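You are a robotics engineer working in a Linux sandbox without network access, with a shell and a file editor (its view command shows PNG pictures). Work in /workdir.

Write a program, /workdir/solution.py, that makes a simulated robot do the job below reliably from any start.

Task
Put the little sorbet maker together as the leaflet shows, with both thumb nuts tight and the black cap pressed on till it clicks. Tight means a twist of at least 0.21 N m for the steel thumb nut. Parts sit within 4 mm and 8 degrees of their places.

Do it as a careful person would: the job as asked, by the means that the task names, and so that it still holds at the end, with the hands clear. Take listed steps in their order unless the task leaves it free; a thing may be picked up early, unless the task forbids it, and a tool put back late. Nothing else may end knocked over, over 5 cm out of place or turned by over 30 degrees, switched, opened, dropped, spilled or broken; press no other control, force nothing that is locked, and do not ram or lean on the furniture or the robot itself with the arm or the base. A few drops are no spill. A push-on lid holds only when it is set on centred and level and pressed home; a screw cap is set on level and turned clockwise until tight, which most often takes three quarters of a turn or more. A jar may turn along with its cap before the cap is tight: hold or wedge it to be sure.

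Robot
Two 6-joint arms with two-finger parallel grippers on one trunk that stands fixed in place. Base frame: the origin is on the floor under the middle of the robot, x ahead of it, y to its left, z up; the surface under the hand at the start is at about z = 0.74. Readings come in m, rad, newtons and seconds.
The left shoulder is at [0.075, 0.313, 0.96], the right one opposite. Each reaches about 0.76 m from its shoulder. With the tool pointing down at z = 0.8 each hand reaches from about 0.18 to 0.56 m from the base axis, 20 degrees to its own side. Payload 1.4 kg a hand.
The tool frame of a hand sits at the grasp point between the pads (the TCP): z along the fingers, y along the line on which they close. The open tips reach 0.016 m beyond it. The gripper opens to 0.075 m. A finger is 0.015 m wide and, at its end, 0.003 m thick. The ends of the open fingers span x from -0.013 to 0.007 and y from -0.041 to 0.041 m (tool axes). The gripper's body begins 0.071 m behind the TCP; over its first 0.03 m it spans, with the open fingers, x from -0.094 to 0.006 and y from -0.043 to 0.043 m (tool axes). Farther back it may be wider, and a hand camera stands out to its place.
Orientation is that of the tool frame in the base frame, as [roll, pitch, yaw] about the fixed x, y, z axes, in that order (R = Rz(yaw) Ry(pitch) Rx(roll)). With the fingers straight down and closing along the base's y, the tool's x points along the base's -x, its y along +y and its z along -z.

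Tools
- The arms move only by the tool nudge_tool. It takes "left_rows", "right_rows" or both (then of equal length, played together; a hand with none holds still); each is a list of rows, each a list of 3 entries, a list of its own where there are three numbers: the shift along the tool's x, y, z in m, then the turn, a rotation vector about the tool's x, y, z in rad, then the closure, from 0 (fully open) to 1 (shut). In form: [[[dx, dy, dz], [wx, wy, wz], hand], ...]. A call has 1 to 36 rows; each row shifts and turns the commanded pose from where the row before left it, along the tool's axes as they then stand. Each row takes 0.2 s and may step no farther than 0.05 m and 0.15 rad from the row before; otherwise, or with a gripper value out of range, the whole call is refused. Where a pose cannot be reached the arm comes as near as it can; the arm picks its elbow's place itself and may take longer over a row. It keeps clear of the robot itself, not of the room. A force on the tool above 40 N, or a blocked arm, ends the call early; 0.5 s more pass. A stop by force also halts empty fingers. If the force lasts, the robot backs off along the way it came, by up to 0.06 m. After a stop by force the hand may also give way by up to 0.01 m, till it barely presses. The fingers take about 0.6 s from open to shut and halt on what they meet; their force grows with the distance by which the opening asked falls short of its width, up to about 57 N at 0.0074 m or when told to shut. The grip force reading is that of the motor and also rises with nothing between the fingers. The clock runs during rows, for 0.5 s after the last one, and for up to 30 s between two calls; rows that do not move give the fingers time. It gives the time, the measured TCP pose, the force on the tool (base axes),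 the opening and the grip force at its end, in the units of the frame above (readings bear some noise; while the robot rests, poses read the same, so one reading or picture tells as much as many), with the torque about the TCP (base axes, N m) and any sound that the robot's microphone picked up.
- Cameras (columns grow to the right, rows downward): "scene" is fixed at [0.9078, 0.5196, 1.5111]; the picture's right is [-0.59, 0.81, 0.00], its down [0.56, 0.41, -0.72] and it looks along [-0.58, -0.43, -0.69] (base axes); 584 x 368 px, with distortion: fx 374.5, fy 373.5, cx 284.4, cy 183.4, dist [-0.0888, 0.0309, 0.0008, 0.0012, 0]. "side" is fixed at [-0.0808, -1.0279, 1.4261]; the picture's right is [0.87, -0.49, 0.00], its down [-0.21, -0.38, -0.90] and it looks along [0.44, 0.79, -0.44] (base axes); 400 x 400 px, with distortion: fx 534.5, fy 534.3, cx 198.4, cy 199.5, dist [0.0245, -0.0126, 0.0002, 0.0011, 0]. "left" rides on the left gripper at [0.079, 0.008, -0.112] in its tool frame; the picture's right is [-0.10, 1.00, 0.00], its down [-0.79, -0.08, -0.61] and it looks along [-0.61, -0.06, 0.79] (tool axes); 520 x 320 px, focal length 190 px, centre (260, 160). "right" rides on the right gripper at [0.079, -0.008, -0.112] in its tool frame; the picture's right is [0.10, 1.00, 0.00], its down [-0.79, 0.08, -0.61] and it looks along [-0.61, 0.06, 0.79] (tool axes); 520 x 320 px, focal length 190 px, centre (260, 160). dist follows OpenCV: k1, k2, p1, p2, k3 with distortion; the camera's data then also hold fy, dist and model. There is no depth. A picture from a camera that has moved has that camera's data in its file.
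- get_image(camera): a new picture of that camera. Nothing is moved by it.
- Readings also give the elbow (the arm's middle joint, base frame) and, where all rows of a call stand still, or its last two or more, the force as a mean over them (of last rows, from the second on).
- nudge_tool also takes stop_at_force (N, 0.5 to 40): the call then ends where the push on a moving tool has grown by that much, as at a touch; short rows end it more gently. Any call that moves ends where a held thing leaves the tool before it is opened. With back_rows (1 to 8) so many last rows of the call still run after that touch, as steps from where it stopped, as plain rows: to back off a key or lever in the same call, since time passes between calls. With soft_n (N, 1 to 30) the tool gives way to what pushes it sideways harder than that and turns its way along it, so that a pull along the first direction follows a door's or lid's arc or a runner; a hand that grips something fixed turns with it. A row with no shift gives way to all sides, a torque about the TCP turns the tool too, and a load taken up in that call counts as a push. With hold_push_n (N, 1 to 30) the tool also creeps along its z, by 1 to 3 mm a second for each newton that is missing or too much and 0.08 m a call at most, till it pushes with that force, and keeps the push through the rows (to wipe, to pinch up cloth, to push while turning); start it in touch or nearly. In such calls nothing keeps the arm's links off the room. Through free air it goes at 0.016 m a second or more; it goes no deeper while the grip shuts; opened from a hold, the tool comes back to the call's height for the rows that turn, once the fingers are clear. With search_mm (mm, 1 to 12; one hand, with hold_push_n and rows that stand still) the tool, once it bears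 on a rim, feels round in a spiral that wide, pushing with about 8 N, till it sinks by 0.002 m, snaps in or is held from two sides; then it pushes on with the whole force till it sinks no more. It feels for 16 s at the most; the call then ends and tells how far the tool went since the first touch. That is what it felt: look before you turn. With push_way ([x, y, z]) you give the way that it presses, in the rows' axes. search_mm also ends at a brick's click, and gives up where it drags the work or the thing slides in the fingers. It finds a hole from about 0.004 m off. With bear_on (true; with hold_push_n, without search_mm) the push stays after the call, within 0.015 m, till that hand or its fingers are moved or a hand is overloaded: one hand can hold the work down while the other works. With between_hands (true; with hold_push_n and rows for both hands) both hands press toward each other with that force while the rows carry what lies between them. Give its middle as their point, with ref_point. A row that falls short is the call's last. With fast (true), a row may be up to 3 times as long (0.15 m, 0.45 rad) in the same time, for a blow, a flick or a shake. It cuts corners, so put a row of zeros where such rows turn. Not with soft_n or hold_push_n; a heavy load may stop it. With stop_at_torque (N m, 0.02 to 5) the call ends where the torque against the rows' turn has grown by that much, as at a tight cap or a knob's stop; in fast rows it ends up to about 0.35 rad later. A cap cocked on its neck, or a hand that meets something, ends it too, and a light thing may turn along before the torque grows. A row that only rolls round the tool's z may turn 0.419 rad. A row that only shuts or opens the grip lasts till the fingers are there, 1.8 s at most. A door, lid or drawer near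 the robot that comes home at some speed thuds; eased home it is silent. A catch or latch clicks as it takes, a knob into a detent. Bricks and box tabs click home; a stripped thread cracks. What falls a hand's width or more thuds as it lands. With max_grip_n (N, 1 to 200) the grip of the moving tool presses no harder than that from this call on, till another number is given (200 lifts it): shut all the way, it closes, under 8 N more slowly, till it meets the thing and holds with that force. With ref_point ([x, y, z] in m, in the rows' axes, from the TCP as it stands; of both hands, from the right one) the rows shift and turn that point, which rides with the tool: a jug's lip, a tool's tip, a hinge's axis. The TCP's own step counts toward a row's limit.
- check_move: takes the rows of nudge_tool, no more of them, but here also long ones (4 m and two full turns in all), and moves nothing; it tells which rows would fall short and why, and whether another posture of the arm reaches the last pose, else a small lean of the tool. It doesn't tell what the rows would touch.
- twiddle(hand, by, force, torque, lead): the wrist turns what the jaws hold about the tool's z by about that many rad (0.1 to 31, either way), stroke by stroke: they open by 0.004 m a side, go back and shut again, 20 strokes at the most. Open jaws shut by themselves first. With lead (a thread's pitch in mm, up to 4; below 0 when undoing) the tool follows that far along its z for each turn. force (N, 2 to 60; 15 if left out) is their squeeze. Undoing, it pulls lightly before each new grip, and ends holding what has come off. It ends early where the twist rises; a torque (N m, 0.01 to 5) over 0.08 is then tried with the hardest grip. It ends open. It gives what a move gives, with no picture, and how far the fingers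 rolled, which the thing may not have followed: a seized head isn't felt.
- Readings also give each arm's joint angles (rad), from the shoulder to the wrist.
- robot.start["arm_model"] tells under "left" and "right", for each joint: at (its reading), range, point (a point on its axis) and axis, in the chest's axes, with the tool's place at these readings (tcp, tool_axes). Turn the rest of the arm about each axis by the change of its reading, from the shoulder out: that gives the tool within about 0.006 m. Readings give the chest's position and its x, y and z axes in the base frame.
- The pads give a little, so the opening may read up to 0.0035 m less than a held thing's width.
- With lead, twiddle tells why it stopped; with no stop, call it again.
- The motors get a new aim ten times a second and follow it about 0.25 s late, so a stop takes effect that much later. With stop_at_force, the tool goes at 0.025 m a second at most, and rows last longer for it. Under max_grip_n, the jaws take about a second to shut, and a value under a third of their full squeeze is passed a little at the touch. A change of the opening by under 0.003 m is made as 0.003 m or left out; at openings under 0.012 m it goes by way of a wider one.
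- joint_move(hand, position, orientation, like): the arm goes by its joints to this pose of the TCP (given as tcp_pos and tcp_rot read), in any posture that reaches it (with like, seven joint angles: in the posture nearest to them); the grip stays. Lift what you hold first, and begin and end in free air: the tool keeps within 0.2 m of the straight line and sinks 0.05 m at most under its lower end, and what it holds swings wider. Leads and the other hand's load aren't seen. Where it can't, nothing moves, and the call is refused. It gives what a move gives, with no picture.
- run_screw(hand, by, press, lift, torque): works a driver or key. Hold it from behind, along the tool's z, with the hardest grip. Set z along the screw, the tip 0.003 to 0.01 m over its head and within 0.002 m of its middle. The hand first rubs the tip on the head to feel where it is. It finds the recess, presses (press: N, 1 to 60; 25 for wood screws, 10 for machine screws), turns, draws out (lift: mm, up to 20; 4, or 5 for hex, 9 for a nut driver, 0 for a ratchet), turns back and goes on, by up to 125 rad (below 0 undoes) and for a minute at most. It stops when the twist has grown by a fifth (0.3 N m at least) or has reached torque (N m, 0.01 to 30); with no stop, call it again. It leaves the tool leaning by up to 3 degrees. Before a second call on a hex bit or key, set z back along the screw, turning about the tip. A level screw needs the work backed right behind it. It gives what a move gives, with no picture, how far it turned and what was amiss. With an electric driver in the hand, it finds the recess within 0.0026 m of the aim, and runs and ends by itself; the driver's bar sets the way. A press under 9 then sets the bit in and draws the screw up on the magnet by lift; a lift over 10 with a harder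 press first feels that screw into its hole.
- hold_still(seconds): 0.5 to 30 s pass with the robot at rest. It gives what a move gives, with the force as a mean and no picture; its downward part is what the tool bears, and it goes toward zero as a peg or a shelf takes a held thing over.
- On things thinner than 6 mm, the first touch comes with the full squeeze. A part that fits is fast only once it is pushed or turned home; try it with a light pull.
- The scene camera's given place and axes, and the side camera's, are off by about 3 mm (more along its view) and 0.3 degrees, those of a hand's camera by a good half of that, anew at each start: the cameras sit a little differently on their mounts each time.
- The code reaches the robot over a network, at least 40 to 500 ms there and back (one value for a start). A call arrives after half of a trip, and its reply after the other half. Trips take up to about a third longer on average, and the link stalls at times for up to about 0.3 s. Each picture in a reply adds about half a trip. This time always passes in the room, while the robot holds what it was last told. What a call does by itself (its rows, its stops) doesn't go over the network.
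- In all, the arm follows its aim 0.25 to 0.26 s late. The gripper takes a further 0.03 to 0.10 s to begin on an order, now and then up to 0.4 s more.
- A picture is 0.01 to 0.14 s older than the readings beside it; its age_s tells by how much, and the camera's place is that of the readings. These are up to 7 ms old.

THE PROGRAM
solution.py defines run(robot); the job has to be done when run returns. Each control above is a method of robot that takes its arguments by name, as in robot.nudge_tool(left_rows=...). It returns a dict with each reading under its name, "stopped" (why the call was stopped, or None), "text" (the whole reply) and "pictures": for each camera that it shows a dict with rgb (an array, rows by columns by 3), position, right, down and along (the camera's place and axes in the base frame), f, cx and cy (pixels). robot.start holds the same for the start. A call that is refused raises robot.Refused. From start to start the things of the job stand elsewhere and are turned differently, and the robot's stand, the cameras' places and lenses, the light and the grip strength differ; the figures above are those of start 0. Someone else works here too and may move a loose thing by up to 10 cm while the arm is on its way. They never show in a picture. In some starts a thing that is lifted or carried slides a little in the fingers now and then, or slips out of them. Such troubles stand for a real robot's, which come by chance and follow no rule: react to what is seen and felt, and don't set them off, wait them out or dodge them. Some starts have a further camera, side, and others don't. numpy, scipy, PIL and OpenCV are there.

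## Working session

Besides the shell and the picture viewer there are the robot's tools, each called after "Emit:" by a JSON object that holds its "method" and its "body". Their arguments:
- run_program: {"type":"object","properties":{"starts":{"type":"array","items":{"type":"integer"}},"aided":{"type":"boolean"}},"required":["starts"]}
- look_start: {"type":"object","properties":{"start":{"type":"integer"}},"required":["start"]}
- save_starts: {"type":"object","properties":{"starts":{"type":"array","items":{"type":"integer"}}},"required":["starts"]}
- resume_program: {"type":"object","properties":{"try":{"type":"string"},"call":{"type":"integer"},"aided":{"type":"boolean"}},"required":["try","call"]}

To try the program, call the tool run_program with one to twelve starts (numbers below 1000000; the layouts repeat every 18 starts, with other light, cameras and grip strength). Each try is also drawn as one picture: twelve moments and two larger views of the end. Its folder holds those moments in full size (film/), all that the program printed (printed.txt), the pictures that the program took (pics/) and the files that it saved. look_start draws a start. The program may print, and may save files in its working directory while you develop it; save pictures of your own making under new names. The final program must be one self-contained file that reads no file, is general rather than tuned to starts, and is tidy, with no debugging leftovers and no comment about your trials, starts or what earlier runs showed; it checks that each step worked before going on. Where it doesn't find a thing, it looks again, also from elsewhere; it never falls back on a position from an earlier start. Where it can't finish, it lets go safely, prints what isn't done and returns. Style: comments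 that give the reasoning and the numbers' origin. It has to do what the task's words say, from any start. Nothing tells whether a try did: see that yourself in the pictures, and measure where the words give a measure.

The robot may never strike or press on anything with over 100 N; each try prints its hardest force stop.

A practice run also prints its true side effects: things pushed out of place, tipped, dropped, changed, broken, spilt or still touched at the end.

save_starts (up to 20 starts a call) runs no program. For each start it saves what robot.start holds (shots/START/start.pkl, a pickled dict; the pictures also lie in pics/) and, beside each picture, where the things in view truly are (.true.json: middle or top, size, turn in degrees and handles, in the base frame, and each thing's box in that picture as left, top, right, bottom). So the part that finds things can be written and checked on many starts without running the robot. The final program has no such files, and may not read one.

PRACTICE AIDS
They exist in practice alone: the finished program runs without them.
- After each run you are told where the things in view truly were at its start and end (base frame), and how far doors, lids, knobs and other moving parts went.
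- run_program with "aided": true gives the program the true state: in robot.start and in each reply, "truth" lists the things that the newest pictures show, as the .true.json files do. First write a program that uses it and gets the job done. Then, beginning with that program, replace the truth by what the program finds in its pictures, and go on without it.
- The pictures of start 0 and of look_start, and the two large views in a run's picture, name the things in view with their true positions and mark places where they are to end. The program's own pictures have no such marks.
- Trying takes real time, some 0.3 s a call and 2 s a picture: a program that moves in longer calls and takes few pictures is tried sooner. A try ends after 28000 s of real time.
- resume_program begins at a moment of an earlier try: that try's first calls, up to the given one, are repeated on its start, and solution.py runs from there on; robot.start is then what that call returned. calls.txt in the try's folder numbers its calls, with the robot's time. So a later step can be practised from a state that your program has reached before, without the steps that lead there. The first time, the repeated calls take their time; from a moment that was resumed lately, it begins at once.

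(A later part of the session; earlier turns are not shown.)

```bash
cd /workdir; cat src/f_parts.py src/g_fit.py src/h_find.py
```

```text
# ----------------------------------------------------------------------------
# The parts, measured (mm) by fitting these shapes to close pictures of them.
# Each has its origin under its axis and z up, as it is to sit in the end.
# ----------------------------------------------------------------------------
TABLE = 0.74
STUD_X, STUD_TOP = 98, 197


def pail_shape():
    pail = Shape("pail", 2.5, folds=2)
    pail.turned([(0, 0), (71, 0), (83, 141), (74, 141), (63, 14), (0, 14)], smooth=[4])
    for radius, z in ((73, 16), (74, 31), (80.5, 106), (81.5, 120)):     # the two hoops
        pail.circle(radius, z)
    pail.turned([(51, 14), (51, 30), (43.3, 30), (43.3, 14)], smooth=[0, 3])    # the ring for the can
    for side in (1, -1):
        pail.box(sorted((80 * side, 113 * side)), 28.5, (159, 172))
        pail.box(sorted((80 * side, 88 * side)), 28, (87, 159))
        pail.turned([(4, 172), (4, STUD_TOP - 0.5), (0, STUD_TOP - 0.5)], at=(STUD_X * side, 0))
    return pail.paint(GREEN, [(x, y, 166) for x in (-106, -87, 87, 106) for y in (-9, 9)])


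def dasher_shape():
    dasher = Shape("dasher", folds=2).turned([(5.9, 6), (5.9, 165), (0, 165)], smooth=[0])
    dasher.box(9, 9, (165, 185)).turned([(3.4, 185), (3.4, 196), (0, 196)])
    dasher.box(73, 6, (0, 6)).box(6, 73, (0, 6))
    for side in (1, -1):
        blade = sorted((24.2 * side, 35.9 * side))
        dasher.box(blade, 6.3, (8, 103)).box(6.3, blade, (8, 67))
    return dasher


def bridge_shape():
    bridge = Shape("bridge", 2, folds=2).box(224, 30, (0, 12))
    for x, radius in ((-STUD_X, 4.9), (0, 7), (STUD_X, 4.9)):
        bridge.circle(radius, 0, (x, 0)).circle(radius, 12, (x, 0))
    return bridge.paint(GREEN, [(x, y, 8) for x in (-80, -55, -25, 25, 55, 80) for y in (-7, 7)])


def crank_shape():
    crank = Shape("crank", 1.2, folds=1).box(24, 24, (0, 18)).box((12, 73.5), 13.7, (11, 17))
    crank.outline(rectangle(10, 10), 0).outline(rectangle(10, 10), 18)
    crank.paint(GREEN, [(-8, 0, 9), (0, 8, 9), (0, -8, 9), (20, 0, 14), (35, 0, 14)])
    crank.paint(RED, [(66, 0, z) for z in (32, 40, 48, 56)])
    return crank.turned([(5.5, 17), (11, 34.5), (11, 57), (6, 66), (0, 66)], at=(66, 0), smooth=[1])


def bench_shape():
    """The fixed board for the small parts, and what stands round it and must be left alone."""
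    bench = Shape("bench", 4, folds=1).box((-160, 30), 250, (0, 8))
    for x, y, top in (((-20, 20), (55, 65), 20), ((-20, 20), (-65, -55), 20), ((-82, -42), (-42, -32), 19)):
        bench.box(x, y, (8, top))
    bench.box((-172, -122), (190, 480), (0, 8)).circle(68, 4, (-27, 256)).edge((67, -270, 0), (67, 150, 0))
    # The other kit's roof, column and small parts, and the other leaflets, which lean toward the robot.
    for x, y, top in (((-97, 43), (186, 326), 36), ((-164, -130), (202, 234), 94), ((-165, -129), (245, 480), 40),
                      ((67, 300), (-750, -272), 268), ((67, 300), (152, 650), 268)):
        bench.slab(x, y, (0, top))
    # Our leaflet leans back.
    bench.block(np.array([(x, y, z) for y in (-272, 152) for x, z in ((67, 0), (255, 268), (300, 268), (300, 0))]) * MM)
    return bench


BENCH, PAIL, DASHER, BRIDGE, CRANK = bench_shape(), pail_shape(), dasher_shape(), bridge_shape(), crank_shape()
BOARD = Shape("board", 2, folds=1).box((-160, 30), 250, (0, 8))
CAN = Shape("can", 2).turned([(0, 0), (42, 0), (42, 135), (40, 135), (40, 4), (0, 4)], smooth=[4])
LID = Shape("lid").turned([(0, 0), (38.5, 0), (38.5, 7), (46, 7), (46, 10.5), (14, 10.5), (14, 27), (6.7, 27),
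                           (6.7, 0)], smooth=[2, 8])
NUT = Shape("nut", 1, folds=6).prism(hexagon(25), 7, 18).turned([(4, 0), (9, 0), (9, 7)]).circle(4, 18)
CAP = Shape("cap", 1).turned([(0, 0), (10.9, 0), (10.9, 16), (0, 20)]).paint(BLACK, grid([5, 5, 0], 5) + [0, 0, 10])


def level_axes(step, end=180):
    angle = np.arange(0, end, step) * DEG
    return np.c_[np.cos(angle), np.sin(angle), 0 * angle]


# The can is wider than the gripper opens, so it is taken by its wall. A higher cost marks a less firm hold.
CAN.pinch((41, 0, 124), EX, 2)
DASHER.pinch((0, 0, 154), level_axes(15), 12)
LID.pinch((0, 0, 20), EX, 28)
BRIDGE.pinch((0, 0, 7), EY, 30).pinch((0, 0, 6), EZ, 12, cost=3)
CRANK.pinch((0, 0, 11), EY, 24).pinch((66, 0, 46), level_axes(15), 22, cost=1).pinch((0, 0, 9), EZ, 18, cost=3)
NUT.pinch((0, 0, 13), EY, 25).pinch((0, 0, 12.5), EX, 28.9, cost=3)
CAP.pinch((0, 0, 10), EX, 22)

# ----------------------------------------------------------------------------
# Fitting shapes to pictures. Most parts are bright steel that mirrors the room,
# so only edges count, whichever side of them is the lighter.
# ----------------------------------------------------------------------------
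def edge_offsets(view, pixels, normals, reach):
    """For each point the likeliest edge across it: its offset (px) and strength (0 to 1)."""
    steps = np.arange(-np.ceil(2.5 * reach + 1.5), np.ceil(2.5 * reach + 1.5) + 0.1, 0.5)
    sideways = np.array([-1.0, 0, 1])[:, None, None, None] * (normals[:, ::-1] * [1, -1])[:, None]
    profile = sample(view.colour, pixels[:, None] + steps[:, None] * normals[:, None] + sideways).mean(0)
    slope, steps = norm(profile[:, 2:] - profile[:, :-2]), steps[2:-2]
    before, middle, after = slope[:, :-2], slope[:, 1:-1], slope[:, 2:]
    strength = middle ** 2 / (middle ** 2 + view.faint ** 2) * ((middle > before) & (middle >= after))
    # A strong edge has a weak halo beside it, which must not be taken for one.
    strength *= np.minimum(1, 2 * middle / (maximum_filter1d(middle, 11, axis=1) + 1e-6)) ** 2
    pick = np.arange(len(pixels)), (strength * np.exp(-0.5 * (steps / reach) ** 2)).argmax(1)
    fine = 0.25 * (after - before)[pick] / np.maximum((2 * middle - before - after)[pick], 1e-6)
    return steps[pick[1]] + np.clip(fine, -0.25, 0.25), strength[pick]


def edge_equations(views, bodies, others, reach):
    """Normal equations for the poses of the cameras and then of the bodies.

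    Each body gets a score (the share of its edges that is seen where it should
    be) and the number of its edge points in sight.
    """
    size = 6 * (len(views) + len(bodies))
    H, g = np.zeros((size, size)), np.zeros(size)
    for i, body in enumerate(bodies, len(views)):
        found = body.seen = 0.0
        for k, view in enumerate(views):
            points, pixels, normals, weights = visible_edges(view, body, [b for b in (*bodies, *others) if b is not body])
            if len(points) == 0:
                continue
            # A view that is only planned has no picture; it is taken to show what it should.
            planned = view.colour is None
            offset, strength = (0 * weights, 0.7) if planned else edge_offsets(view, pixels, normals, reach)
            found += weights @ (strength * np.exp(-0.5 * (offset / 0.7) ** 2))
            body.seen += weights.sum()
            weights = weights * strength / (1 + (offset / reach) ** 2) ** 2 / (0.5 * reach) ** 2
            by_point = (normals[:, None] @ view.by_point(points))[:, 0]
            J = np.c_[-by_point, -np.cross(points - view.camera[:3, 3], by_point),
                      by_point, np.cross(points - body.position, by_point)]
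            index = np.r_[6 * k:6 * k + 6, 6 * i:6 * i + 6]
            H[np.ix_(index, index)] += J.T * weights @ J
            g[index] -= J.T @ (weights * offset)
        body.score = found / (body.seen + 3)
    return H, g


def fit(views, bodies, others=(), reaches=(3, 2, 1.5, 1, 1, 0.8), trust=1.0):
    """Move the bodies till their edges lie on those in the pictures.

    The cameras may give a little too; returns their poses.
    """
    stiffness = np.concatenate([item.spread for item in (*views, *bodies)]) ** -2 / trust
    expected, rests = [b.pose for b in bodies], np.zeros((len(views), 6))
    for reach in reaches:
        H, g = edge_equations(views, bodies, others, reach)
        off = np.concatenate([*rests, *(difference(b.pose, T) for b, T in zip(bodies, expected))])
        steps = -np.linalg.solve(H + np.diag(stiffness), g + stiffness * off).reshape(-1, 6)
        rests += steps[:len(views)]
        for view, rest in zip(views, rests):
            view.place(view.rest + rest)
        for body, step in zip(bodies, steps[len(views):]):
            body.pose = moved(body.pose, step)
    cameras = [view.camera for view in views]
    for view in views:
        view.place(view.rest)
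    return cameras


def edge_field(colour, faint):
    """Edge strength times (cos, sin) of twice the edge normal's angle; clutter averages out in it."""
    gx, gy = (cv2.Sobel(colour, cv2.CV_32F, *order, scale=1 / 8) for order in ((1, 0), (0, 1)))
    xx, yy, xy = (cv2.transform(product, np.ones((1, 3))) for product in (gx * gx, gy * gy, gx * gy))
    return np.dstack([xx - yy, 2 * xy]) / (cv2.dilate(xx + yy, np.ones((3, 3))) + faint ** 2)[..., None]


def doubled(normals):
    return np.c_[normals[:, 0] ** 2 - normals[:, 1] ** 2, 2 * normals[:, 0] * normals[:, 1]]


def search(views, shape, poses, shifts, others=()):
    """Try each pose with each shift (base axes); returns the best pose and its score."""
    scores = np.zeros((len(poses), len(shifts)))
    for score, pose in zip(scores, poses):
        total = 3.0
        for view in views:
            points, pixels, normals, weights = visible_edges(view, Body(shape, pose), others)
            if len(points) < 5:
                continue
            # Over a small range the outline only moves in the picture, so one map serves all shifts.
            middle = points.mean(0)
            moves = view.project(middle + shifts)[0] - view.project(middle)[0]
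            margin = min(int(np.abs(moves).max()) + 2, 60)
            low = np.floor(pixels.min(0)).astype(int)
            template = np.zeros((*(pixels.max(0) - low + 2).astype(int)[::-1], 2), np.float32)
            np.add.at(template, tuple(np.round(pixels - low).astype(int).T[::-1]), weights[:, None] * doubled(normals))
            size = np.array(template.shape[1::-1]) + 2 * margin
            window = cv2.warpAffine(view.field, np.c_[np.eye(2), margin - low], size, flags=cv2.INTER_NEAREST)
            score += sample(cv2.matchTemplate(window, template, cv2.TM_CCORR), moves + margin)
            total += weights.sum()
        score /= total
    i, k = np.unravel_index(scores.argmax(), scores.shape)
    return shift(shifts[k]) @ poses[i], scores[i, k]


class Plan:
    """The pictures laid over each other on level planes. An edge shows sharply only at its true height."""
    CELL, LAYER, BINS = 2 * MM, 3 * MM, 8
    BORDER = 85     # empty cells all round, for shapes that stick out of the plan

    def __init__(self, views, low, high):
        self.views, self.layers = views, {}
        self.low, self.size = np.array(low), np.ceil((np.array(high) - low) / self.CELL).astype(int)

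    def layer(self, k):
        """At the height k * LAYER, maps of level edges by direction, of upright edges, and of the tints."""
        if k in self.layers:
            return self.layers[k]
        size, corner = self.size, np.r_[self.low, k * self.LAYER]
        total, count = np.zeros((6, *size[::-1]), np.float32), np.zeros(size[::-1], np.float32)
        for view in self.views:
            away = corner - view.camera[:3, 3]
            x, y = np.meshgrid(*(np.float32(away[i] + self.CELL * np.arange(size[i])) for i in (0, 1)), sparse=True)
            R = view.camera[:3, :3]
            lens = np.array([[view.f, 0, view.centre[0]], [0, view.f, view.centre[1]], [0, 0, 1]])
            warp = lens @ R.T @ np.c_[self.CELL * EX, self.CELL * EY, away]
            colour, tints, clear = (cv2.warpPerspective(image, warp, size, flags=cv2.WARP_INVERSE_MAP | cv2.INTER_LINEAR)
                                    for image in (view.colour, view.tints, view.clear))
            # Steep views from near count most; what lies behind the camera does not count.
            squared, height = x * x + y * y + np.float32(1e-4), float(max(-away[2], 1e-3))
            weight = height / (squared + (height ** 2 + 0.01)) ** 1.5 * (clear > 0.99)
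            weight *= float(R[0, 2]) * x + float(R[1, 2]) * y > 0.03 + height * R[2, 2]
            cos, sin = np.moveaxis(edge_field(colour, view.faint), 2, 0) * weight
            # An upright edge points away from the spot under the camera.
            total[:3] += [cos, sin, ((y * y - x * x) * cos - 2 * x * y * sin) / squared]
            total[3:] += np.moveaxis(tints, 2, 0) * weight
            count += weight
        cos, sin, *others = (cv2.GaussianBlur(200 * t / (count + 3), (0, 0), 0.7) for t in total)
        angles = 2 * np.pi * np.arange(self.BINS) / self.BINS
        maps = np.int16([cos * float(np.cos(a)) + sin * float(np.sin(a)) for a in angles] + others)
        self.layers[k] = np.pad(maps, ((0, 0), (self.BORDER,) * 2, (self.BORDER,) * 2))
        return self.layers[k]

    def scan(self, shape, poses, others, count):
        """Slide the poses (given at x = y = 0) over the plan; returns the likeliest few free places."""
        best, which = np.zeros(self.size[::-1], np.float32), np.zeros(self.size[::-1], int)
        for i, pose in enumerate(poses):
            eye = apply(inv(pose), pose[:3, 3] + [-0.4, 0, 1])
            points, tangents = shape.edges_from(eye)
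            keep = ~shape.hides(eye, points)
            points, tangents = points[keep], tangents[keep] @ pose[:3, :3].T
            maps = np.round(np.arctan2(tangents[:, 0], -tangents[:, 1]) / np.pi * self.BINS).astype(int) % self.BINS
            steep = np.abs(tangents[:, 2]) > 0.8
            maps[steep] = self.BINS
            # Signs of each kind must show, or any straight line on the table would pass for a part.
            kinds = [(points[own], maps[own], own.mean() ** 0.5)
                     for own in (steep, ~steep & ((maps + 2) % 8 < 4), ~steep & ((maps + 2) % 8 >= 4)) if own.any()]
            kinds += [(spots, np.full(len(spots), self.BINS + 1 + tint), 0.4) for tint, spots in shape.spots.items()]
            score = 0
            for points, maps, weight in kinds:
                picks = np.unique(np.linspace(0, len(points) - 1, 60).astype(int))
                cells = np.round(apply(pose, points[picks]) / [self.CELL, self.CELL, self.LAYER]).astype(int)
                total = np.zeros(self.size[::-1], np.int16)
                for (x, y, k), m in zip(cells + [self.BORDER, self.BORDER, 0], maps[picks]):
                    total += self.layer(k)[m, y:y + self.size[1], x:x + self.size[0]]
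                score = score + weight * cv2.log(np.maximum(total, 0) / np.float32(200 * len(picks)) + np.float32(0.03))
            score = np.exp(score / sum(weight for *_, weight in kinds))
            which[score > best] = i
            best = np.maximum(best, score)
        y, x = np.nonzero(best == cv2.dilate(best, np.ones((9, 9))))
        places = (shift(*(self.low + self.CELL * np.array([x[k], y[k]])), 0) @ poses[which[y[k], x[k]]]
                  for k in np.argsort(-best[y, x])[:500])
        return list(itertools.islice((pose for pose in places if has_room(shape, pose, others)), count))


def has_room(shape, pose, others):
    """Whether a shape's middle keeps out of the other things."""
    middle = apply(pose, shape.points.mean(0, keepdims=True))
    return all(other.shape.distance(apply(inv(other.pose), middle))[0] > 2 * MM for other in others)


def tinted(views, body):
    """How well the tint that shows least is seen where the body should have it (0 to 1)."""
    shares = [1.0]
    for tint, spots in body.shape.spots.items():
        pixels = [view.project(apply(body.pose, spots))[0] for view in views]
        clear = np.array([sample(view.clear, p) for view, p in zip(views, pixels)])
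        seen = np.array([sample(view.tints, p)[:, tint] for view, p in zip(views, pixels)])
        shares.append((clear * seen).sum() / (clear.sum() + 0.1))
    return min(shares)


def best_views(views, body, others, count):
    """The views that show most of a body."""
    shown = [visible_edges(view, body, others)[3].sum() for view in views]
    return [views[k] for k in np.argsort(shown)[::-1][:count] if shown[k] > 3]


def refine(views, shape, pose, others, reach=0.006, turn=0.0):
    """The body that fits best within about reach (m) and turn (rad) of pose."""
    views = best_views(views, Body(shape, pose), others, 7)
    middle = shift(shape.middle)
    turns = grid([turn, turn, turn * (shape.folds > 0)], max(turn, 1e-3))
    poses = [pose @ moved(middle, np.r_[0, 0, 0, t]) @ inv(middle) for t in turns]
    pose, _ = search(views, shape, poses, grid([reach] * 3, max(reach / 8, MM)), others)
    body = Body(shape, pose, [0.004] * 3 + [0.1] * 3)
    fit(views, [body], others)
    return body


# ----------------------------------------------------------------------------
# Finding a part anywhere on the table.
# ----------------------------------------------------------------------------
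def resting(shape, step, leans, floors):
    """Poses in all headings (step in degrees), for each lean (pitch, roll) and floor (mm over the table)."""
    poses = []
    for pitch, roll in leans:
        lean = spin(1, pitch * DEG) @ spin(0, roll * DEG)
        lean = shift(-apply(lean, shape.middle)) @ lean
        folds = (shape.folds or 360) if pitch == roll == 0 else 1
        poses += [upright([0, 0, TABLE + floor * MM - apply(lean, shape.points)[:, 2].min()], yaw * DEG) @ lean
                  for floor in floors for yaw in np.arange(0, 360 / folds, step)]
    return poses


def likely_poses(shape):
    """The usual poses of a shape, then the rarer ones. Small parts may lie on the board (8 mm) or lean on a rib."""
    tipped = [(30, 0), (60, 0), (0, 60), (90, 0), (0, 90), (120, 0), (180, 0)]
    if shape is BENCH:
        return [[upright([0, 0, TABLE], yaw * DEG) for yaw in range(-3, 4)]]
    if shape is PAIL:
        return [resting(shape, 3, [(0, 0)], [0])]
    if shape is BRIDGE:
        return [resting(shape, 2, [(0, 0)], [0, 8, 20]) + resting(shape, 2, [(0, 22)], [8]),
                resting(shape, 2, [(0, 22), (3, 0), (0, 90)], [0, 12])]
    if shape is CRANK:
        return [resting(shape, 5, [(8, 0), (16, 0)], [0, 8]) + resting(shape, 5, [(0.1, 0)], [8]), resting(shape, 5, [(0, 88), (0, -88), (-40, 180)], [0, 8])]
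    if shape in (NUT, CAP):
        return [resting(shape, 12, [(0, 0)], [0, 8]), resting(shape, 18, tipped, [0, 8])]
    return [resting(shape, 6, [(0, 0)], [0]), resting(shape, 4, [(0, 180)] + [(0, roll) for roll in (90, 80)], [0])]


def merit(views, body, others):
    """How well a fitted body explains the pictures; one that floats or is sunk in the table is no find."""
    floor = apply(body.pose, body.shape.points)[:, 2].min() - TABLE
    if body.shape in (BENCH, PAIL, CAN, LID, DASHER):
        floor /= 5      # these are found before the table's height is known well
    highest = 0.022 if body.shape in (BRIDGE, CRANK) else 0.011
    misplaced = max(-0.002 - floor, floor - highest, 0) / 0.004
    tint = tinted(best_views(views, body, others, 7), body)
    return body.score * min(1, 0.3 + tint) * np.exp(-misplaced ** 2)


# Over 18 layouts, true finds had a merit above this and false ones one below it.
SURE = {BENCH: 0.48, PAIL: 0.5, CAN: 0.46, DASHER: 0.5, LID: 0.65, BRIDGE: 0.68, CRANK: 0.55, NUT: 0.61, CAP: 0.58}


def find(plan, shape, others):
    """The body of this shape that the plan's pictures show best, with its merit as its score."""
    def tried(pose, turn):
        body = refine(plan.views, shape, pose, others, turn=turn)
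        body.score = merit(plan.views, body, others) * has_room(shape, body.pose, others)
        return body

    best = Body(shape, None)
    for poses in likely_poses(shape):
        places = plan.scan(BOARD if shape is BENCH else shape, poses, others, 2 if shape is PAIL else 6)
        found = [tried(pose, 0.0) for pose in places]
        found.sort(key=lambda body: -body.score)
        if found and found[0].score < SURE[shape] + 0.05 and shape not in (BENCH, PAIL):
            found += [tried(body.pose, 0.2) for body in found[:2]]
        best = max([best, *found], key=lambda body: body.score)
        if best.score > SURE[shape]:
            break
    return best
```

```bash
cd /workdir; cat src/h_plan.py src/i_grasp.py src/j_scene.py
```

```text
# ----------------------------------------------------------------------------
# Keeping clear of things. The arm is a set of balls: rows of x, y, z, radius.
# ----------------------------------------------------------------------------
FAR = 0.04          # clearance beyond this is not told apart
# The trunk's beam, its mast and the two arms' feet, as check_move shows them, with 8 mm to spare.
TRUNK = Shape("trunk").slab((-300, 158), (-545, 545), (0, 860)).slab((-200, -10), (-85, 85), (0, 2000))
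for _y in (-300, 300):
    TRUNK.slab((0, 116), (_y - 56, _y + 56), (800, 1008))
WRIST_MOTOR = np.outer([0.035, 0.064], EZ)     # the motor of the wrist's yaw stands out along its axis
OTHER_ARM_GAP = 0.04    # the robot stops an arm that comes this near the other


def hand_balls(opening):
    """The fingers as points, then the gripper's body, its motor and the camera on its rod (tool frame)."""
    balls = []
    for z in np.r_[16, 11, 6, 0, -7:-70:-10.3] * MM:
        x0, x1, thick = (np.interp(-z, -FINGER[:, 0], FINGER[:, k]) for k in (1, 2, 3))
        # Far from the tips an error in the hand's lean tells more, so they get some room.
        balls += [[x, side * (opening / 2 + y), z, max(-0.06 * z, 0)] for side in (1, -1) for y in (0, thick)
                  for x in np.linspace(x0, x1, 2 + int((x1 - x0) / 0.016))]
    balls += [[x, y, -0.087, 0.023] for x in np.linspace(-0.078, -0.006, 4) for y in (-0.028, 0, 0.028)]
    balls += [[-0.044, 0, z, 0.038] for z in (-0.115, -0.14, -0.166)]
    balls += [[x, 0, -0.125, 0.014] for x in (0, 0.02, 0.04, 0.06)] + [[0.084, 0, -0.12, 0.026]]
    return np.array(balls)


def link_centres(frames, first, count):
    """Points along the link that starts at a joint."""
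    share = np.linspace(0, 1, count)[:, None]
    return frames[..., first, None, :3, 3] * (1 - share) + frames[..., first + 1, None, :3, 3] * share


def arm_balls(frames, hand):
    """Centres and radii of the hand's balls and then of the wrist's, the forearm's and the upper arm's."""
    links = [apply(frames[..., 4, :, :], WRIST_MOTOR), link_centres(frames, 3, 3), link_centres(frames, 2, 8),
             link_centres(frames, 1, 8)]
    return np.concatenate([apply(frames[..., 6, :, :], hand[:, :3])] + links, -2), np.r_[hand[:, 3], [0.042] * 21]


def gap_to(bodies, centres, radii, table=True):
    """The least gap between balls (..., n, 3) and bodies or the table."""
    gaps = np.minimum(centres[..., 2] - TABLE * table - radii, FAR)
    reach = np.broadcast_to(radii, gaps.shape)
    for body in bodies:
        back = inv(body.pose)
        own = (centres.reshape(-1, 3) @ back[:3, :3].T + back[:3, 3]).reshape(centres.shape)
        near = np.maximum(body.shape.low - own, own - body.shape.high).max(-1) < reach + FAR
        if near.any():
            gaps[near] = np.minimum(gaps[near], body.shape.distance(own[near]) - reach[near])
    return gaps.min(-1)


class Room:
    """The space that one arm has, among some bodies and the other arm in some postures."""

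    def __init__(self, arm, bodies, opening, carried=None, other=None):
        self.arm, self.bodies = arm, bodies
        self.hand = hand_balls(opening)
        if carried is not None:
            self.hand = np.vstack([np.c_[carried, np.zeros(len(carried))], self.hand])
        self.other = other

    def gap(self, q):
        """Clearance (m) of each posture in q; below zero where it collides."""
        q = np.atleast_2d(q)
        centres, radii = arm_balls(self.arm.true_frames(q, 0.0), self.hand)
        gaps = gap_to(self.bodies, centres[:, :-8], (radii + 0.005 * (radii > 0.01))[:-8])
        # The robot judges its own body by its readings.
        frames = joint_frames(self.arm.side, q)
        centres = arm_balls(frames, self.hand)[0]
        gaps = np.minimum(gaps, gap_to([Body(TRUNK, np.eye(4))], centres[:, :-8], radii[:-8]) + 0.008)
        # Only the hand's outlying parts can meet the own arm.
        tips = np.linalg.norm(self.hand[:, :3] - [-0.044, 0, -0.166], axis=1) > 0.11
        some = np.flatnonzero(tips)[::-3]
        own = norm(centres[:, some, None] - centres[:, None, -16:]) - radii[some, None] - radii[-16:]
        gaps = np.minimum(gaps, own.min((1, 2)))
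        if self.other is not None:
            some = np.flatnonzero((radii > 0.01) | (np.arange(len(radii)) % 8 == 0))
            low, high = centres.min((0, 1)) - 0.15, centres.max((0, 1)) + 0.15
            for centre, radius in zip(*self.other):
                if np.all((centre > low) & (centre < high)):
                    apart = (norm(centres[:, some] - centre) - radii[some]).min(1) - radius
                    gaps = np.minimum(gaps, apart - OTHER_ARM_GAP + 0.005)
        return gaps

    def route(self, start, goal, rng, wanted=0.018):
        """Joint corners of a clear way, by two random trees grown toward each other."""
        ends = np.array([start, goal])
        end_gaps = self.gap(ends)

        def clear(a, b):
            # Near a tight start or goal the way may be as tight as they are.
            path = np.linspace(a, b, 2 + int(np.abs(b - a).max() / 0.025))
            needed = (end_gaps - 0.002 + 0.03 * np.abs(path[:, None] - ends).max(2)).min(1)
            return np.all(self.gap(path) >= np.minimum(needed, wanted))

        if clear(start, goal):
            return [goal]
        trees = [[[start]], [[goal]]]   # each node is kept as the way that leads to it
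        for attempt in range(1500):
            mine, theirs = trees[attempt % 2], trees[1 - attempt % 2]
            sample_q = np.clip(start + rng.random() * (goal - start) + rng.normal(0, 0.45, 6), Q_MIN + 0.1, Q_MAX - 0.1)
            way = min(mine, key=lambda w: norm(w[-1] - sample_q))
            q = way[-1] + (sample_q - way[-1]) * min(1, rng.uniform(0.15, 0.7) / norm(sample_q - way[-1]))
            if not clear(way[-1], q):
                continue
            mine.append(way + [q])
            rest = min(theirs, key=lambda w: norm(w[-1] - q))
            if clear(q, rest[-1]):
                corners = mine[-1] + rest[::-1] if attempt % 2 == 0 else rest + mine[-1][::-1]
                short = [0]
                while short[-1] < len(corners) - 1:
                    short.append(next(k for k in range(len(corners) - 1, short[-1], -1)
                                      if k == short[-1] + 1 or clear(corners[short[-1]], corners[k])))
                return [corners[k] for k in short[1:]]
        raise Trouble("no clear way was found")


# ----------------------------------------------------------------------------
# Choosing how to take a part, so that the same hold also lets it be set down.
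# ----------------------------------------------------------------------------
# The fingers open by this much more than the part is wide; the second is for tight places, at a cost.
SLACKS = ((0.016, 0.0), (0.009, 2.0))


def symmetries(shape):
    return spin(2, np.arange(shape.folds or 24) * 2 * np.pi / (shape.folds or 24))


@functools.cache
def holds(shape):
    """For each pinch: its width, the hand's poses in the part's frame, and their costs."""
    found = []
    for centre, axis, width, cost in shape.pinches:
        across = EZ if abs(axis[2]) < 0.5 else EX
        frames = [make_pose(centre, np.c_[np.cross(y, across), y, across]) for y in (axis, -axis)]
        # The finger narrows to its tip, so the deeper the part sits the better; its middle is at x = -2.5 mm.
        leans, depths = (a.ravel() for a in np.meshgrid(np.arange(0, 360, 6) * DEG, np.arange(1, 14, 3) * MM))
        hands = np.concatenate([frame @ spin(1, leans) @ shift(np.c_[0 * depths + 2.5 * MM, 0 * depths, -depths])
                                for frame in frames])
        costs = cost + np.tile(depths / 0.008, 2) ** 2
        # Nothing but the pads may touch the part; inside the can they do so with their edges.
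        balls, aloft = hand_balls(width + (0.016 if shape is CAN else 0.006)), shift(0, 0, 1)
        free = gap_to([Body(shape, aloft)], apply(aloft @ hands, balls[:, :3]), balls[:, 3]) > 0.002
        found.append((width, hands[free], costs[free]))
    return found


def way_in(hands):
    """The direction from which open fingers come: as upright as it can be along the pads."""
    y = hands[..., :3, 1]
    return unit(EZ - y * y[..., 2:])


def stance_cost(room, hands, lifts):
    """How awkward it is to have the hand at each pose, and lifted from it by each of lifts; inf if it cannot be."""
    costs = np.where((hands[:, 2, 2] < -0.1) & (np.abs(hands[:, 2, 1]) < 0.6), 3 * hands[:, 2, 1] ** 2, np.inf)
    postures = []
    for lift in [np.zeros((len(hands), 3)), *lifts]:
        fine = np.flatnonzero(np.isfinite(costs))
        q = np.zeros((len(hands), 6))
        if len(fine):
            q[fine] = room.arm.solve(shift(np.broadcast_to(lift, (len(hands), 3))[fine]) @ hands[fine])
        spare = joint_room(q)
        costs += np.where(spare > 0.05, (0.1 / np.maximum(spare, 0.05)) ** 2, np.inf) / (1 + len(lifts))
        postures.append(q)
    for q, least in zip(postures, [1.5 * MM] + [4 * MM] * len(lifts)):
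        fine = np.flatnonzero(np.isfinite(costs))
        for part in np.array_split(fine, len(fine) // 300 + 1) if len(fine) else ():
            gaps = room.gap(q[part])
            costs[part] += np.where(gaps > least, (2 * least / np.maximum(gaps, least)) ** 2, np.inf)
    return costs


class Move:
    """One way to carry a part: the arm, its opening, the hand's pose in the part's frame, and where the part goes."""

    def __init__(self, cost, arm=None, width=None, opening=None, hand=None, goal=None, stroke=0.0):
        self.cost, self.arm, self.width, self.opening, self.hand, self.goal = cost, arm, width, opening, hand, goal
        self.stroke = stroke    # how far the hand can turn the part clockwise from its goal


def hover_height(body, hands):
    """How far to lift the hand till its fingers are 20 mm clear of the part."""
    return np.maximum(apply(body.pose, body.shape.points)[:, 2].max() - hands[..., 2, 3], 0) + 0.036


def stroke_costs(costs):
    """From the costs of all headings, those of the best clockwise stroke from each, and its length.

    A stroke is a whole number of a nut's flats; short ones cost more, as more of them are needed.
    """
    flats = np.arange(1, 4)
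    strokes = [np.mean([np.roll(costs, k, 1) for k in range(n * costs.shape[1] // 6 + 1)], 0) + 6 / n for n in flats]
    return np.min(strokes, 0), 60 * DEG * flats[np.argmin(strokes, 0)]


def plan_move(arms, room_for, body, goals, rise, screw=False):
    """The least awkward move of body to one of the goals, which it has to reach from rise (m) above."""
    best, turns = Move(np.inf), symmetries(body.shape)
    for (slack, tight), (width, hands, costs), arm in itertools.product(SLACKS, holds(body.shape), arms):
        hands, costs = hands[costs + tight < best.cost], costs[costs + tight < best.cost] + tight
        if len(hands) == 0:
            continue
        room = room_for(arm, width + slack, without=[body])
        taking = (body.pose @ turns @ hands[:, None]).reshape(-1, 4, 4)
        taking = stance_cost(room, taking, [way_in(taking) * hover_height(body, taking)[:, None]]).reshape(len(hands), -1)
        fine = costs + taking.min(1) < best.cost
        if not fine.any():
            continue
        hands, costs, taking = hands[fine], costs[fine], taking[fine]
        setting = stance_cost(room, (goals @ hands[:, None]).reshape(-1, 4, 4), [rise * EZ]).reshape(len(hands), -1)
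        setting, strokes = stroke_costs(setting) if screw else (setting, np.zeros(setting.shape))
        costs = costs + taking.min(1) + setting.min(1)
        k = costs.argmin()
        if costs[k] < best.cost:
            turn, goal = turns[taking[k].argmin()], setting[k].argmin()
            best = Move(costs[k], arm, width, width + slack, turn @ hands[k], goals[goal] @ inv(turn), strokes[k, goal])
    return best


def resting_pose(shape):
    """How a shape stands on the table at x = y = 0; the crank's arm sinks till its end touches."""
    lean = spin(1, (9 if shape is CRANK else 0) * DEG)
    return shift(0, 0, TABLE - apply(lean, shape.points)[:, 2].min()) @ lean


def free_spots(shape, bench, others):
    """Lists of poses in which shape can be set down on the table, one list for each of a few handy spots."""
    # The table's near edge is 0.25 m before the bench's origin.
    edge = max(bench.position[0] - 0.235, 0.17)
    places = grid([0.1, 0.45, 0], 0.025) + [edge + 0.13, 0, 0]
    handy = norm(np.c_[places[:, 0] - 0.34, 0.5 * (np.abs(places[:, 1]) - 0.15)])
    turns = spin(2, np.arange(24) * 15 * DEG) @ shift(-shape.middle * [1, 1, 0]) @ resting_pose(shape)
    skin, taken = shape.skin(), []
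    for place in places[np.argsort(handy)]:
        if all(norm(place - old) > 0.07 for old in taken):
            poses = shift(place) @ turns
            points = apply(poses, skin)
            free = (gap_to(others, points, 0.0, table=False) > 0.03) & (points[..., 0].min(1) > edge)
            if free.any():
                taken.append(place)
                yield poses[free]


# ----------------------------------------------------------------------------
# The scene: moving about in it, looking at it and keeping track of its things.
# ----------------------------------------------------------------------------
# Postures of the left arm (the right one mirrors them). The survey's were picked so that their pictures cover
# the table and together pin down the arm's errors; the hand stays above everything that can stand there.
MIRROR = {"left": np.ones(6), "right": np.array([-1, 1, 1, 1, -1, -1])}
PARK = np.array([0.95, -0.15, 0.1, 1.2, 0.0, 0.0])
SURVEY = np.array([[-0.05, 0.08, 0.03, 1.38, -0.26, 0.05], [-0.44, 0.17, 0.22, 1.28, 0.86, 0.44],
                   [-0.60, 0.31, 0.04, 1.35, 0.68, 1.42], [-0.55, 0.59, -0.57, 0.98, -0.44, 1.59],
                   [-0.27, -0.47, 0.69, 0.72, 0.39, 1.47], [-0.24, -0.79, 0.28, 1.32, -0.11, 1.43],
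                   [-0.18, -0.59, 0.72, 0.73, -0.01, -0.35], [-0.86, 0.73, -0.97, 1.37, 0.21, 0.02],
                   [-0.81, 0.50, -0.44, 1.25, 0.03, -0.63], [-0.76, 0.32, -0.21, 1.28, -0.11, -1.09],
                   [-0.30, -0.14, 0.82, -0.17, -0.79, -1.19], [0.82, 0.38, -0.07, 1.38, -0.67, -1.46]])
# Before anything is found: as high as the tallest part, and as the leaflets beyond x = 0.52 m.
UNSEEN = Body(Shape("unseen").slab((180, 900), (-800, 800), (700, 945)).slab((520, 900), (-800, 800), (700, 1010)),
              np.eye(4))


# The part of the table on which things may lie (x, y).
AREA = np.array([0.18, -0.6]), np.array([0.68, 0.6])
# A part that seems to lean by less than this (degrees) stands upright; small parts' fits are the least sure.
LEAST_LEAN = {PAIL: 5, CAN: 5, DASHER: 5, LID: 5, BRIDGE: 2, NUT: 8, CAP: 10}


def arm_as_body(arm):
    """What an arm hides from the other hand's camera."""
    frames, cube = arm.frames, grid([1, 1, 1], 1)
    shape = Shape("arm").slab((-82, -6), (-36, 36), (-210, -105)).slab((-6, 108), (-24, 24), (-146, -96))
    for corners in gripper_corners(arm.opening):
        shape.block((corners[:, None] + 1.5 * MM * cube).reshape(-1, 3))
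    joints = np.vstack([frames[2:5, :3, 3], apply(frames[4], WRIST_MOTOR[1])])
    for link in itertools.pairwise(apply(inv(frames[6]), joints)):
        shape.block((np.array(link)[:, None] + 0.033 * cube).reshape(-1, 3))
    return Body(shape, frames[6])


def set_upright(body):
    if tilt(body.pose) < LEAST_LEAN.get(body.shape, 0) * DEG:
        middle = shift(body.shape.middle)
        body.pose = upright((body.pose @ middle)[:3, 3], heading(body.pose)) @ inv(middle)


class Scene:
    def __init__(self, robot):
        self.robot = robot
        self.arms = [Arm(robot, side) for side in SHOULDER]
        self.rng = np.random.default_rng(0)
        self.things = []
        self.assembled = []         # the pail and what is in it or on it
        self.hazards = [UNSEEN]     # where something may stand that has not been found
        self.last_view = {}

    def other(self, arm):
        return self.arms[arm is self.arms[0]]

    def but(self, *bodies):
        for arm in self.arms:
            if arm.held:
                arm.held.pose = arm.pose @ arm.grip
        return [body for body in self.things if body not in bodies]

    def room(self, arm, opening=None, without=(), postures=()):
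        """The space for arm with the fingers at opening; the other arm may also take these postures."""
        other = self.other(arm)
        centres, radii = arm_balls(joint_frames(other.side, np.array([other.q, *postures])), hand_balls(other.opening))
        big = radii > 0.01
        return Room(arm, self.but(arm.held, *without) + self.hazards, arm.opening if opening is None else opening,
                    apply(arm.grip, arm.held.shape.skin()) if arm.held else None,
                    (centres[:, big].reshape(-1, 3), np.tile(radii[big], len(centres))))

    def travel(self, arm, q):
        """Go to a posture by a clear way."""
        if not joint_room(q) > 0:
            raise Trouble(f"the {arm.side} arm cannot reach where it has to go")
        for attempt in range(3):
            if arm.astray:
                arm.resync()
            stopped = arm.glide(self.room(arm).route(arm.goal, q, self.rng))
            if not stopped and np.abs(arm.goal - arm.q).max() < 0.06:
                arm.learn(0.4)
                return
            print('TRAVEL', stopped, arm.goal - arm.q, arm.reply['text'][:300])
            arm.lose_track()
            if arm.held:
                break
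        raise Trouble(f"the {arm.side} arm did not get where it was sent ({stopped})")

    def park(self, arm):
        if np.abs(arm.goal - PARK * MIRROR[arm.side]).max() > 0.01:
            self.travel(arm, PARK * MIRROR[arm.side])

    def look(self, arm):
        view = self.last_view[arm] = View(arm, self.robot.get_image(camera=arm.side)["pictures"][arm.side])
        view.blockers = [arm_as_body(self.other(arm))]
        arm.q = view.q
        return view

    def lookouts(self, arm, centre, room, far=0.36, count=80):
        """Views that the arm's camera could have of centre, from postures drawn at random."""
        # The wrist is bent no farther than in the survey, where the calibration holds.
        q = self.rng.uniform([-1.5, -1.0, -1.0, -0.4, -1.0, -1.7], [1.5, 1.3, 1.2, 1.42, 1.0, 1.7], (60000, 6))
        x, y, z = apply(inv(forward(arm.side, q) @ arm.mount()), centre[None])[:, 0].T
        # The gripper covers the picture's lower middle.
        q = q[(z > 0.13) & (z < far) & (np.abs(x) < 0.6 * z) & (y < -0.1 * z) & (y > -0.6 * z)][:500]
        views = []
        for posture in q[room.gap(q) > 0.02][:count] if len(q) else ():
            view = copy.copy(self.last_view[arm])
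            view.q, view.blockers, view.colour = posture, [arm_as_body(self.other(arm))], None
            view.place(np.zeros(6))
            views.append(view)
        return views

    def look_over(self, low, high, count, views=()):
        """Take count more pictures of a part of the table, each of what the others have shown least."""
        middle = np.r_[(low + high) / 2, TABLE + 0.012]
        cells = middle + grid(np.r_[(high - low) / 2, 0], max(0.02, (high - low).max() / 30))

        def shown(view):
            away = view.camera[:3, 3] - cells
            return in_sight(view, cells, self.things) * np.sqrt(np.abs(unit(away)[:, 2])) * np.minimum(0.25 / norm(away), 1) ** 2

        taken, sight = [], 0.15 + sum(shown(view) for view in views) + np.zeros(len(cells))
        options = [view for arm in self.arms for centre in cells[self.rng.choice(len(cells), 3)]
                   for view in self.lookouts(arm, centre, self.room(arm), count=25)]
        gains = [shown(view) for view in options]
        for _ in range(min(count, len(options))):
            # Pictures from nearly the same place add little.
            fresh = [min([1] + [norm(view.camera[:3, 3] - old.camera[:3, 3]) / 0.12 for old in taken]) for view in options]
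            k = np.argmax(np.log1p(gains / sight).sum(1) * fresh)
            sight += gains[k]
            taken.append(options[k])
        new = []
        for arm in self.arms:
            for view in sorted((view for view in taken if view.arm is arm), key=lambda view: view.q[5]):
                self.park(self.other(arm))
                self.travel(arm, view.q)
                new.append(self.look(arm))
        return new

    def shift_with(self, body, pose):
        """Give body a new pose; the pail takes all that is in it along."""
        change = pose @ inv(body.pose)
        for each in self.assembled if body.shape is PAIL else [body]:
            each.pose = change @ each.pose

    def locate(self, body):
        """Find a thing anew: where it was, then round there, then all over the table."""
        group = self.assembled if body.shape is PAIL else [body]
        others, centre, views = self.but(*group), body.position[:2], []
        # Till it is found, the arms keep above all places that it may have been moved to.
        size = (0.1 + norm(body.shape.high[:2] - body.shape.low[:2]) / 2) / MM
        height = max(each.shape.high[2] + (each.position[2] - body.position[2]) for each in group) / MM
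        self.hazards = [Body(Shape("hazard").slab((-size, size), (-size, size), (0, height)), shift(*centre, TABLE))]
        try:
            for reach, count in ((0.12, 4), (0.16, 4), (1.0, 12), (1.0, 12)):
                low, high = np.maximum(centre - reach, AREA[0]), np.minimum(centre + reach, AREA[1])
                views += self.look_over(low, high, count, views)
                found = refine(views, body.shape, body.pose, others, 0.012, 0.15)
                if found.score * min(1, 0.3 + tinted(views, found)) < SURE[body.shape]:
                    found = find(Plan(views, low, high), body.shape, others)
                print('  locate', body.shape.name, reach, None if found.pose is None else fmt(difference(found.pose, body.pose)), found.score)
                if found.score > SURE[body.shape]:
                    set_upright(found)
                    twins = found.pose @ symmetries(body.shape)
                    self.shift_with(body, min(twins, key=lambda T: norm(difference(T, body.pose)[3:])))
                    body.score = found.score
                    return
        finally:
            self.hazards = []
        raise Trouble(f"the {body.shape.name} is nowhere to be seen")

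    def survey(self):
        """Calibrate the arms and find the bench and all the parts."""
        for arm in self.arms:
            if arm.pose[2, 3] < 0.99:
                arm.follow(arm.straight(shift(0, 0, 1.0 - arm.pose[2, 3]) @ arm.target))
        for arm in self.arms:
            self.park(arm)
        views = []
        for arm in self.arms:
            for q in SURVEY:
                self.travel(arm, q * MIRROR[arm.side])
                views.append(self.look(arm))
            self.park(arm)
        tracks = calibrate(self.arms, views)
        plan, found = Plan(views, *AREA), []
        for shape in (BENCH, PAIL, CAN, LID, DASHER):
            found.append(find(plan, shape, found))
        level(self.arms, views, tracks, found)
        self.things, self.hazards, self.assembled = found, [], [found[1]]
        plan = Plan(views, *AREA)
        for shape in (BRIDGE, CRANK, CAP, NUT, NUT):
            self.things.append(find(plan, shape, self.things))
        for body in self.things:
            set_upright(body)
            print(body.shape.name, body.position.round(4), round(heading(body.pose) / DEG), round(tilt(body.pose) / DEG), round(body.score, 2))
```

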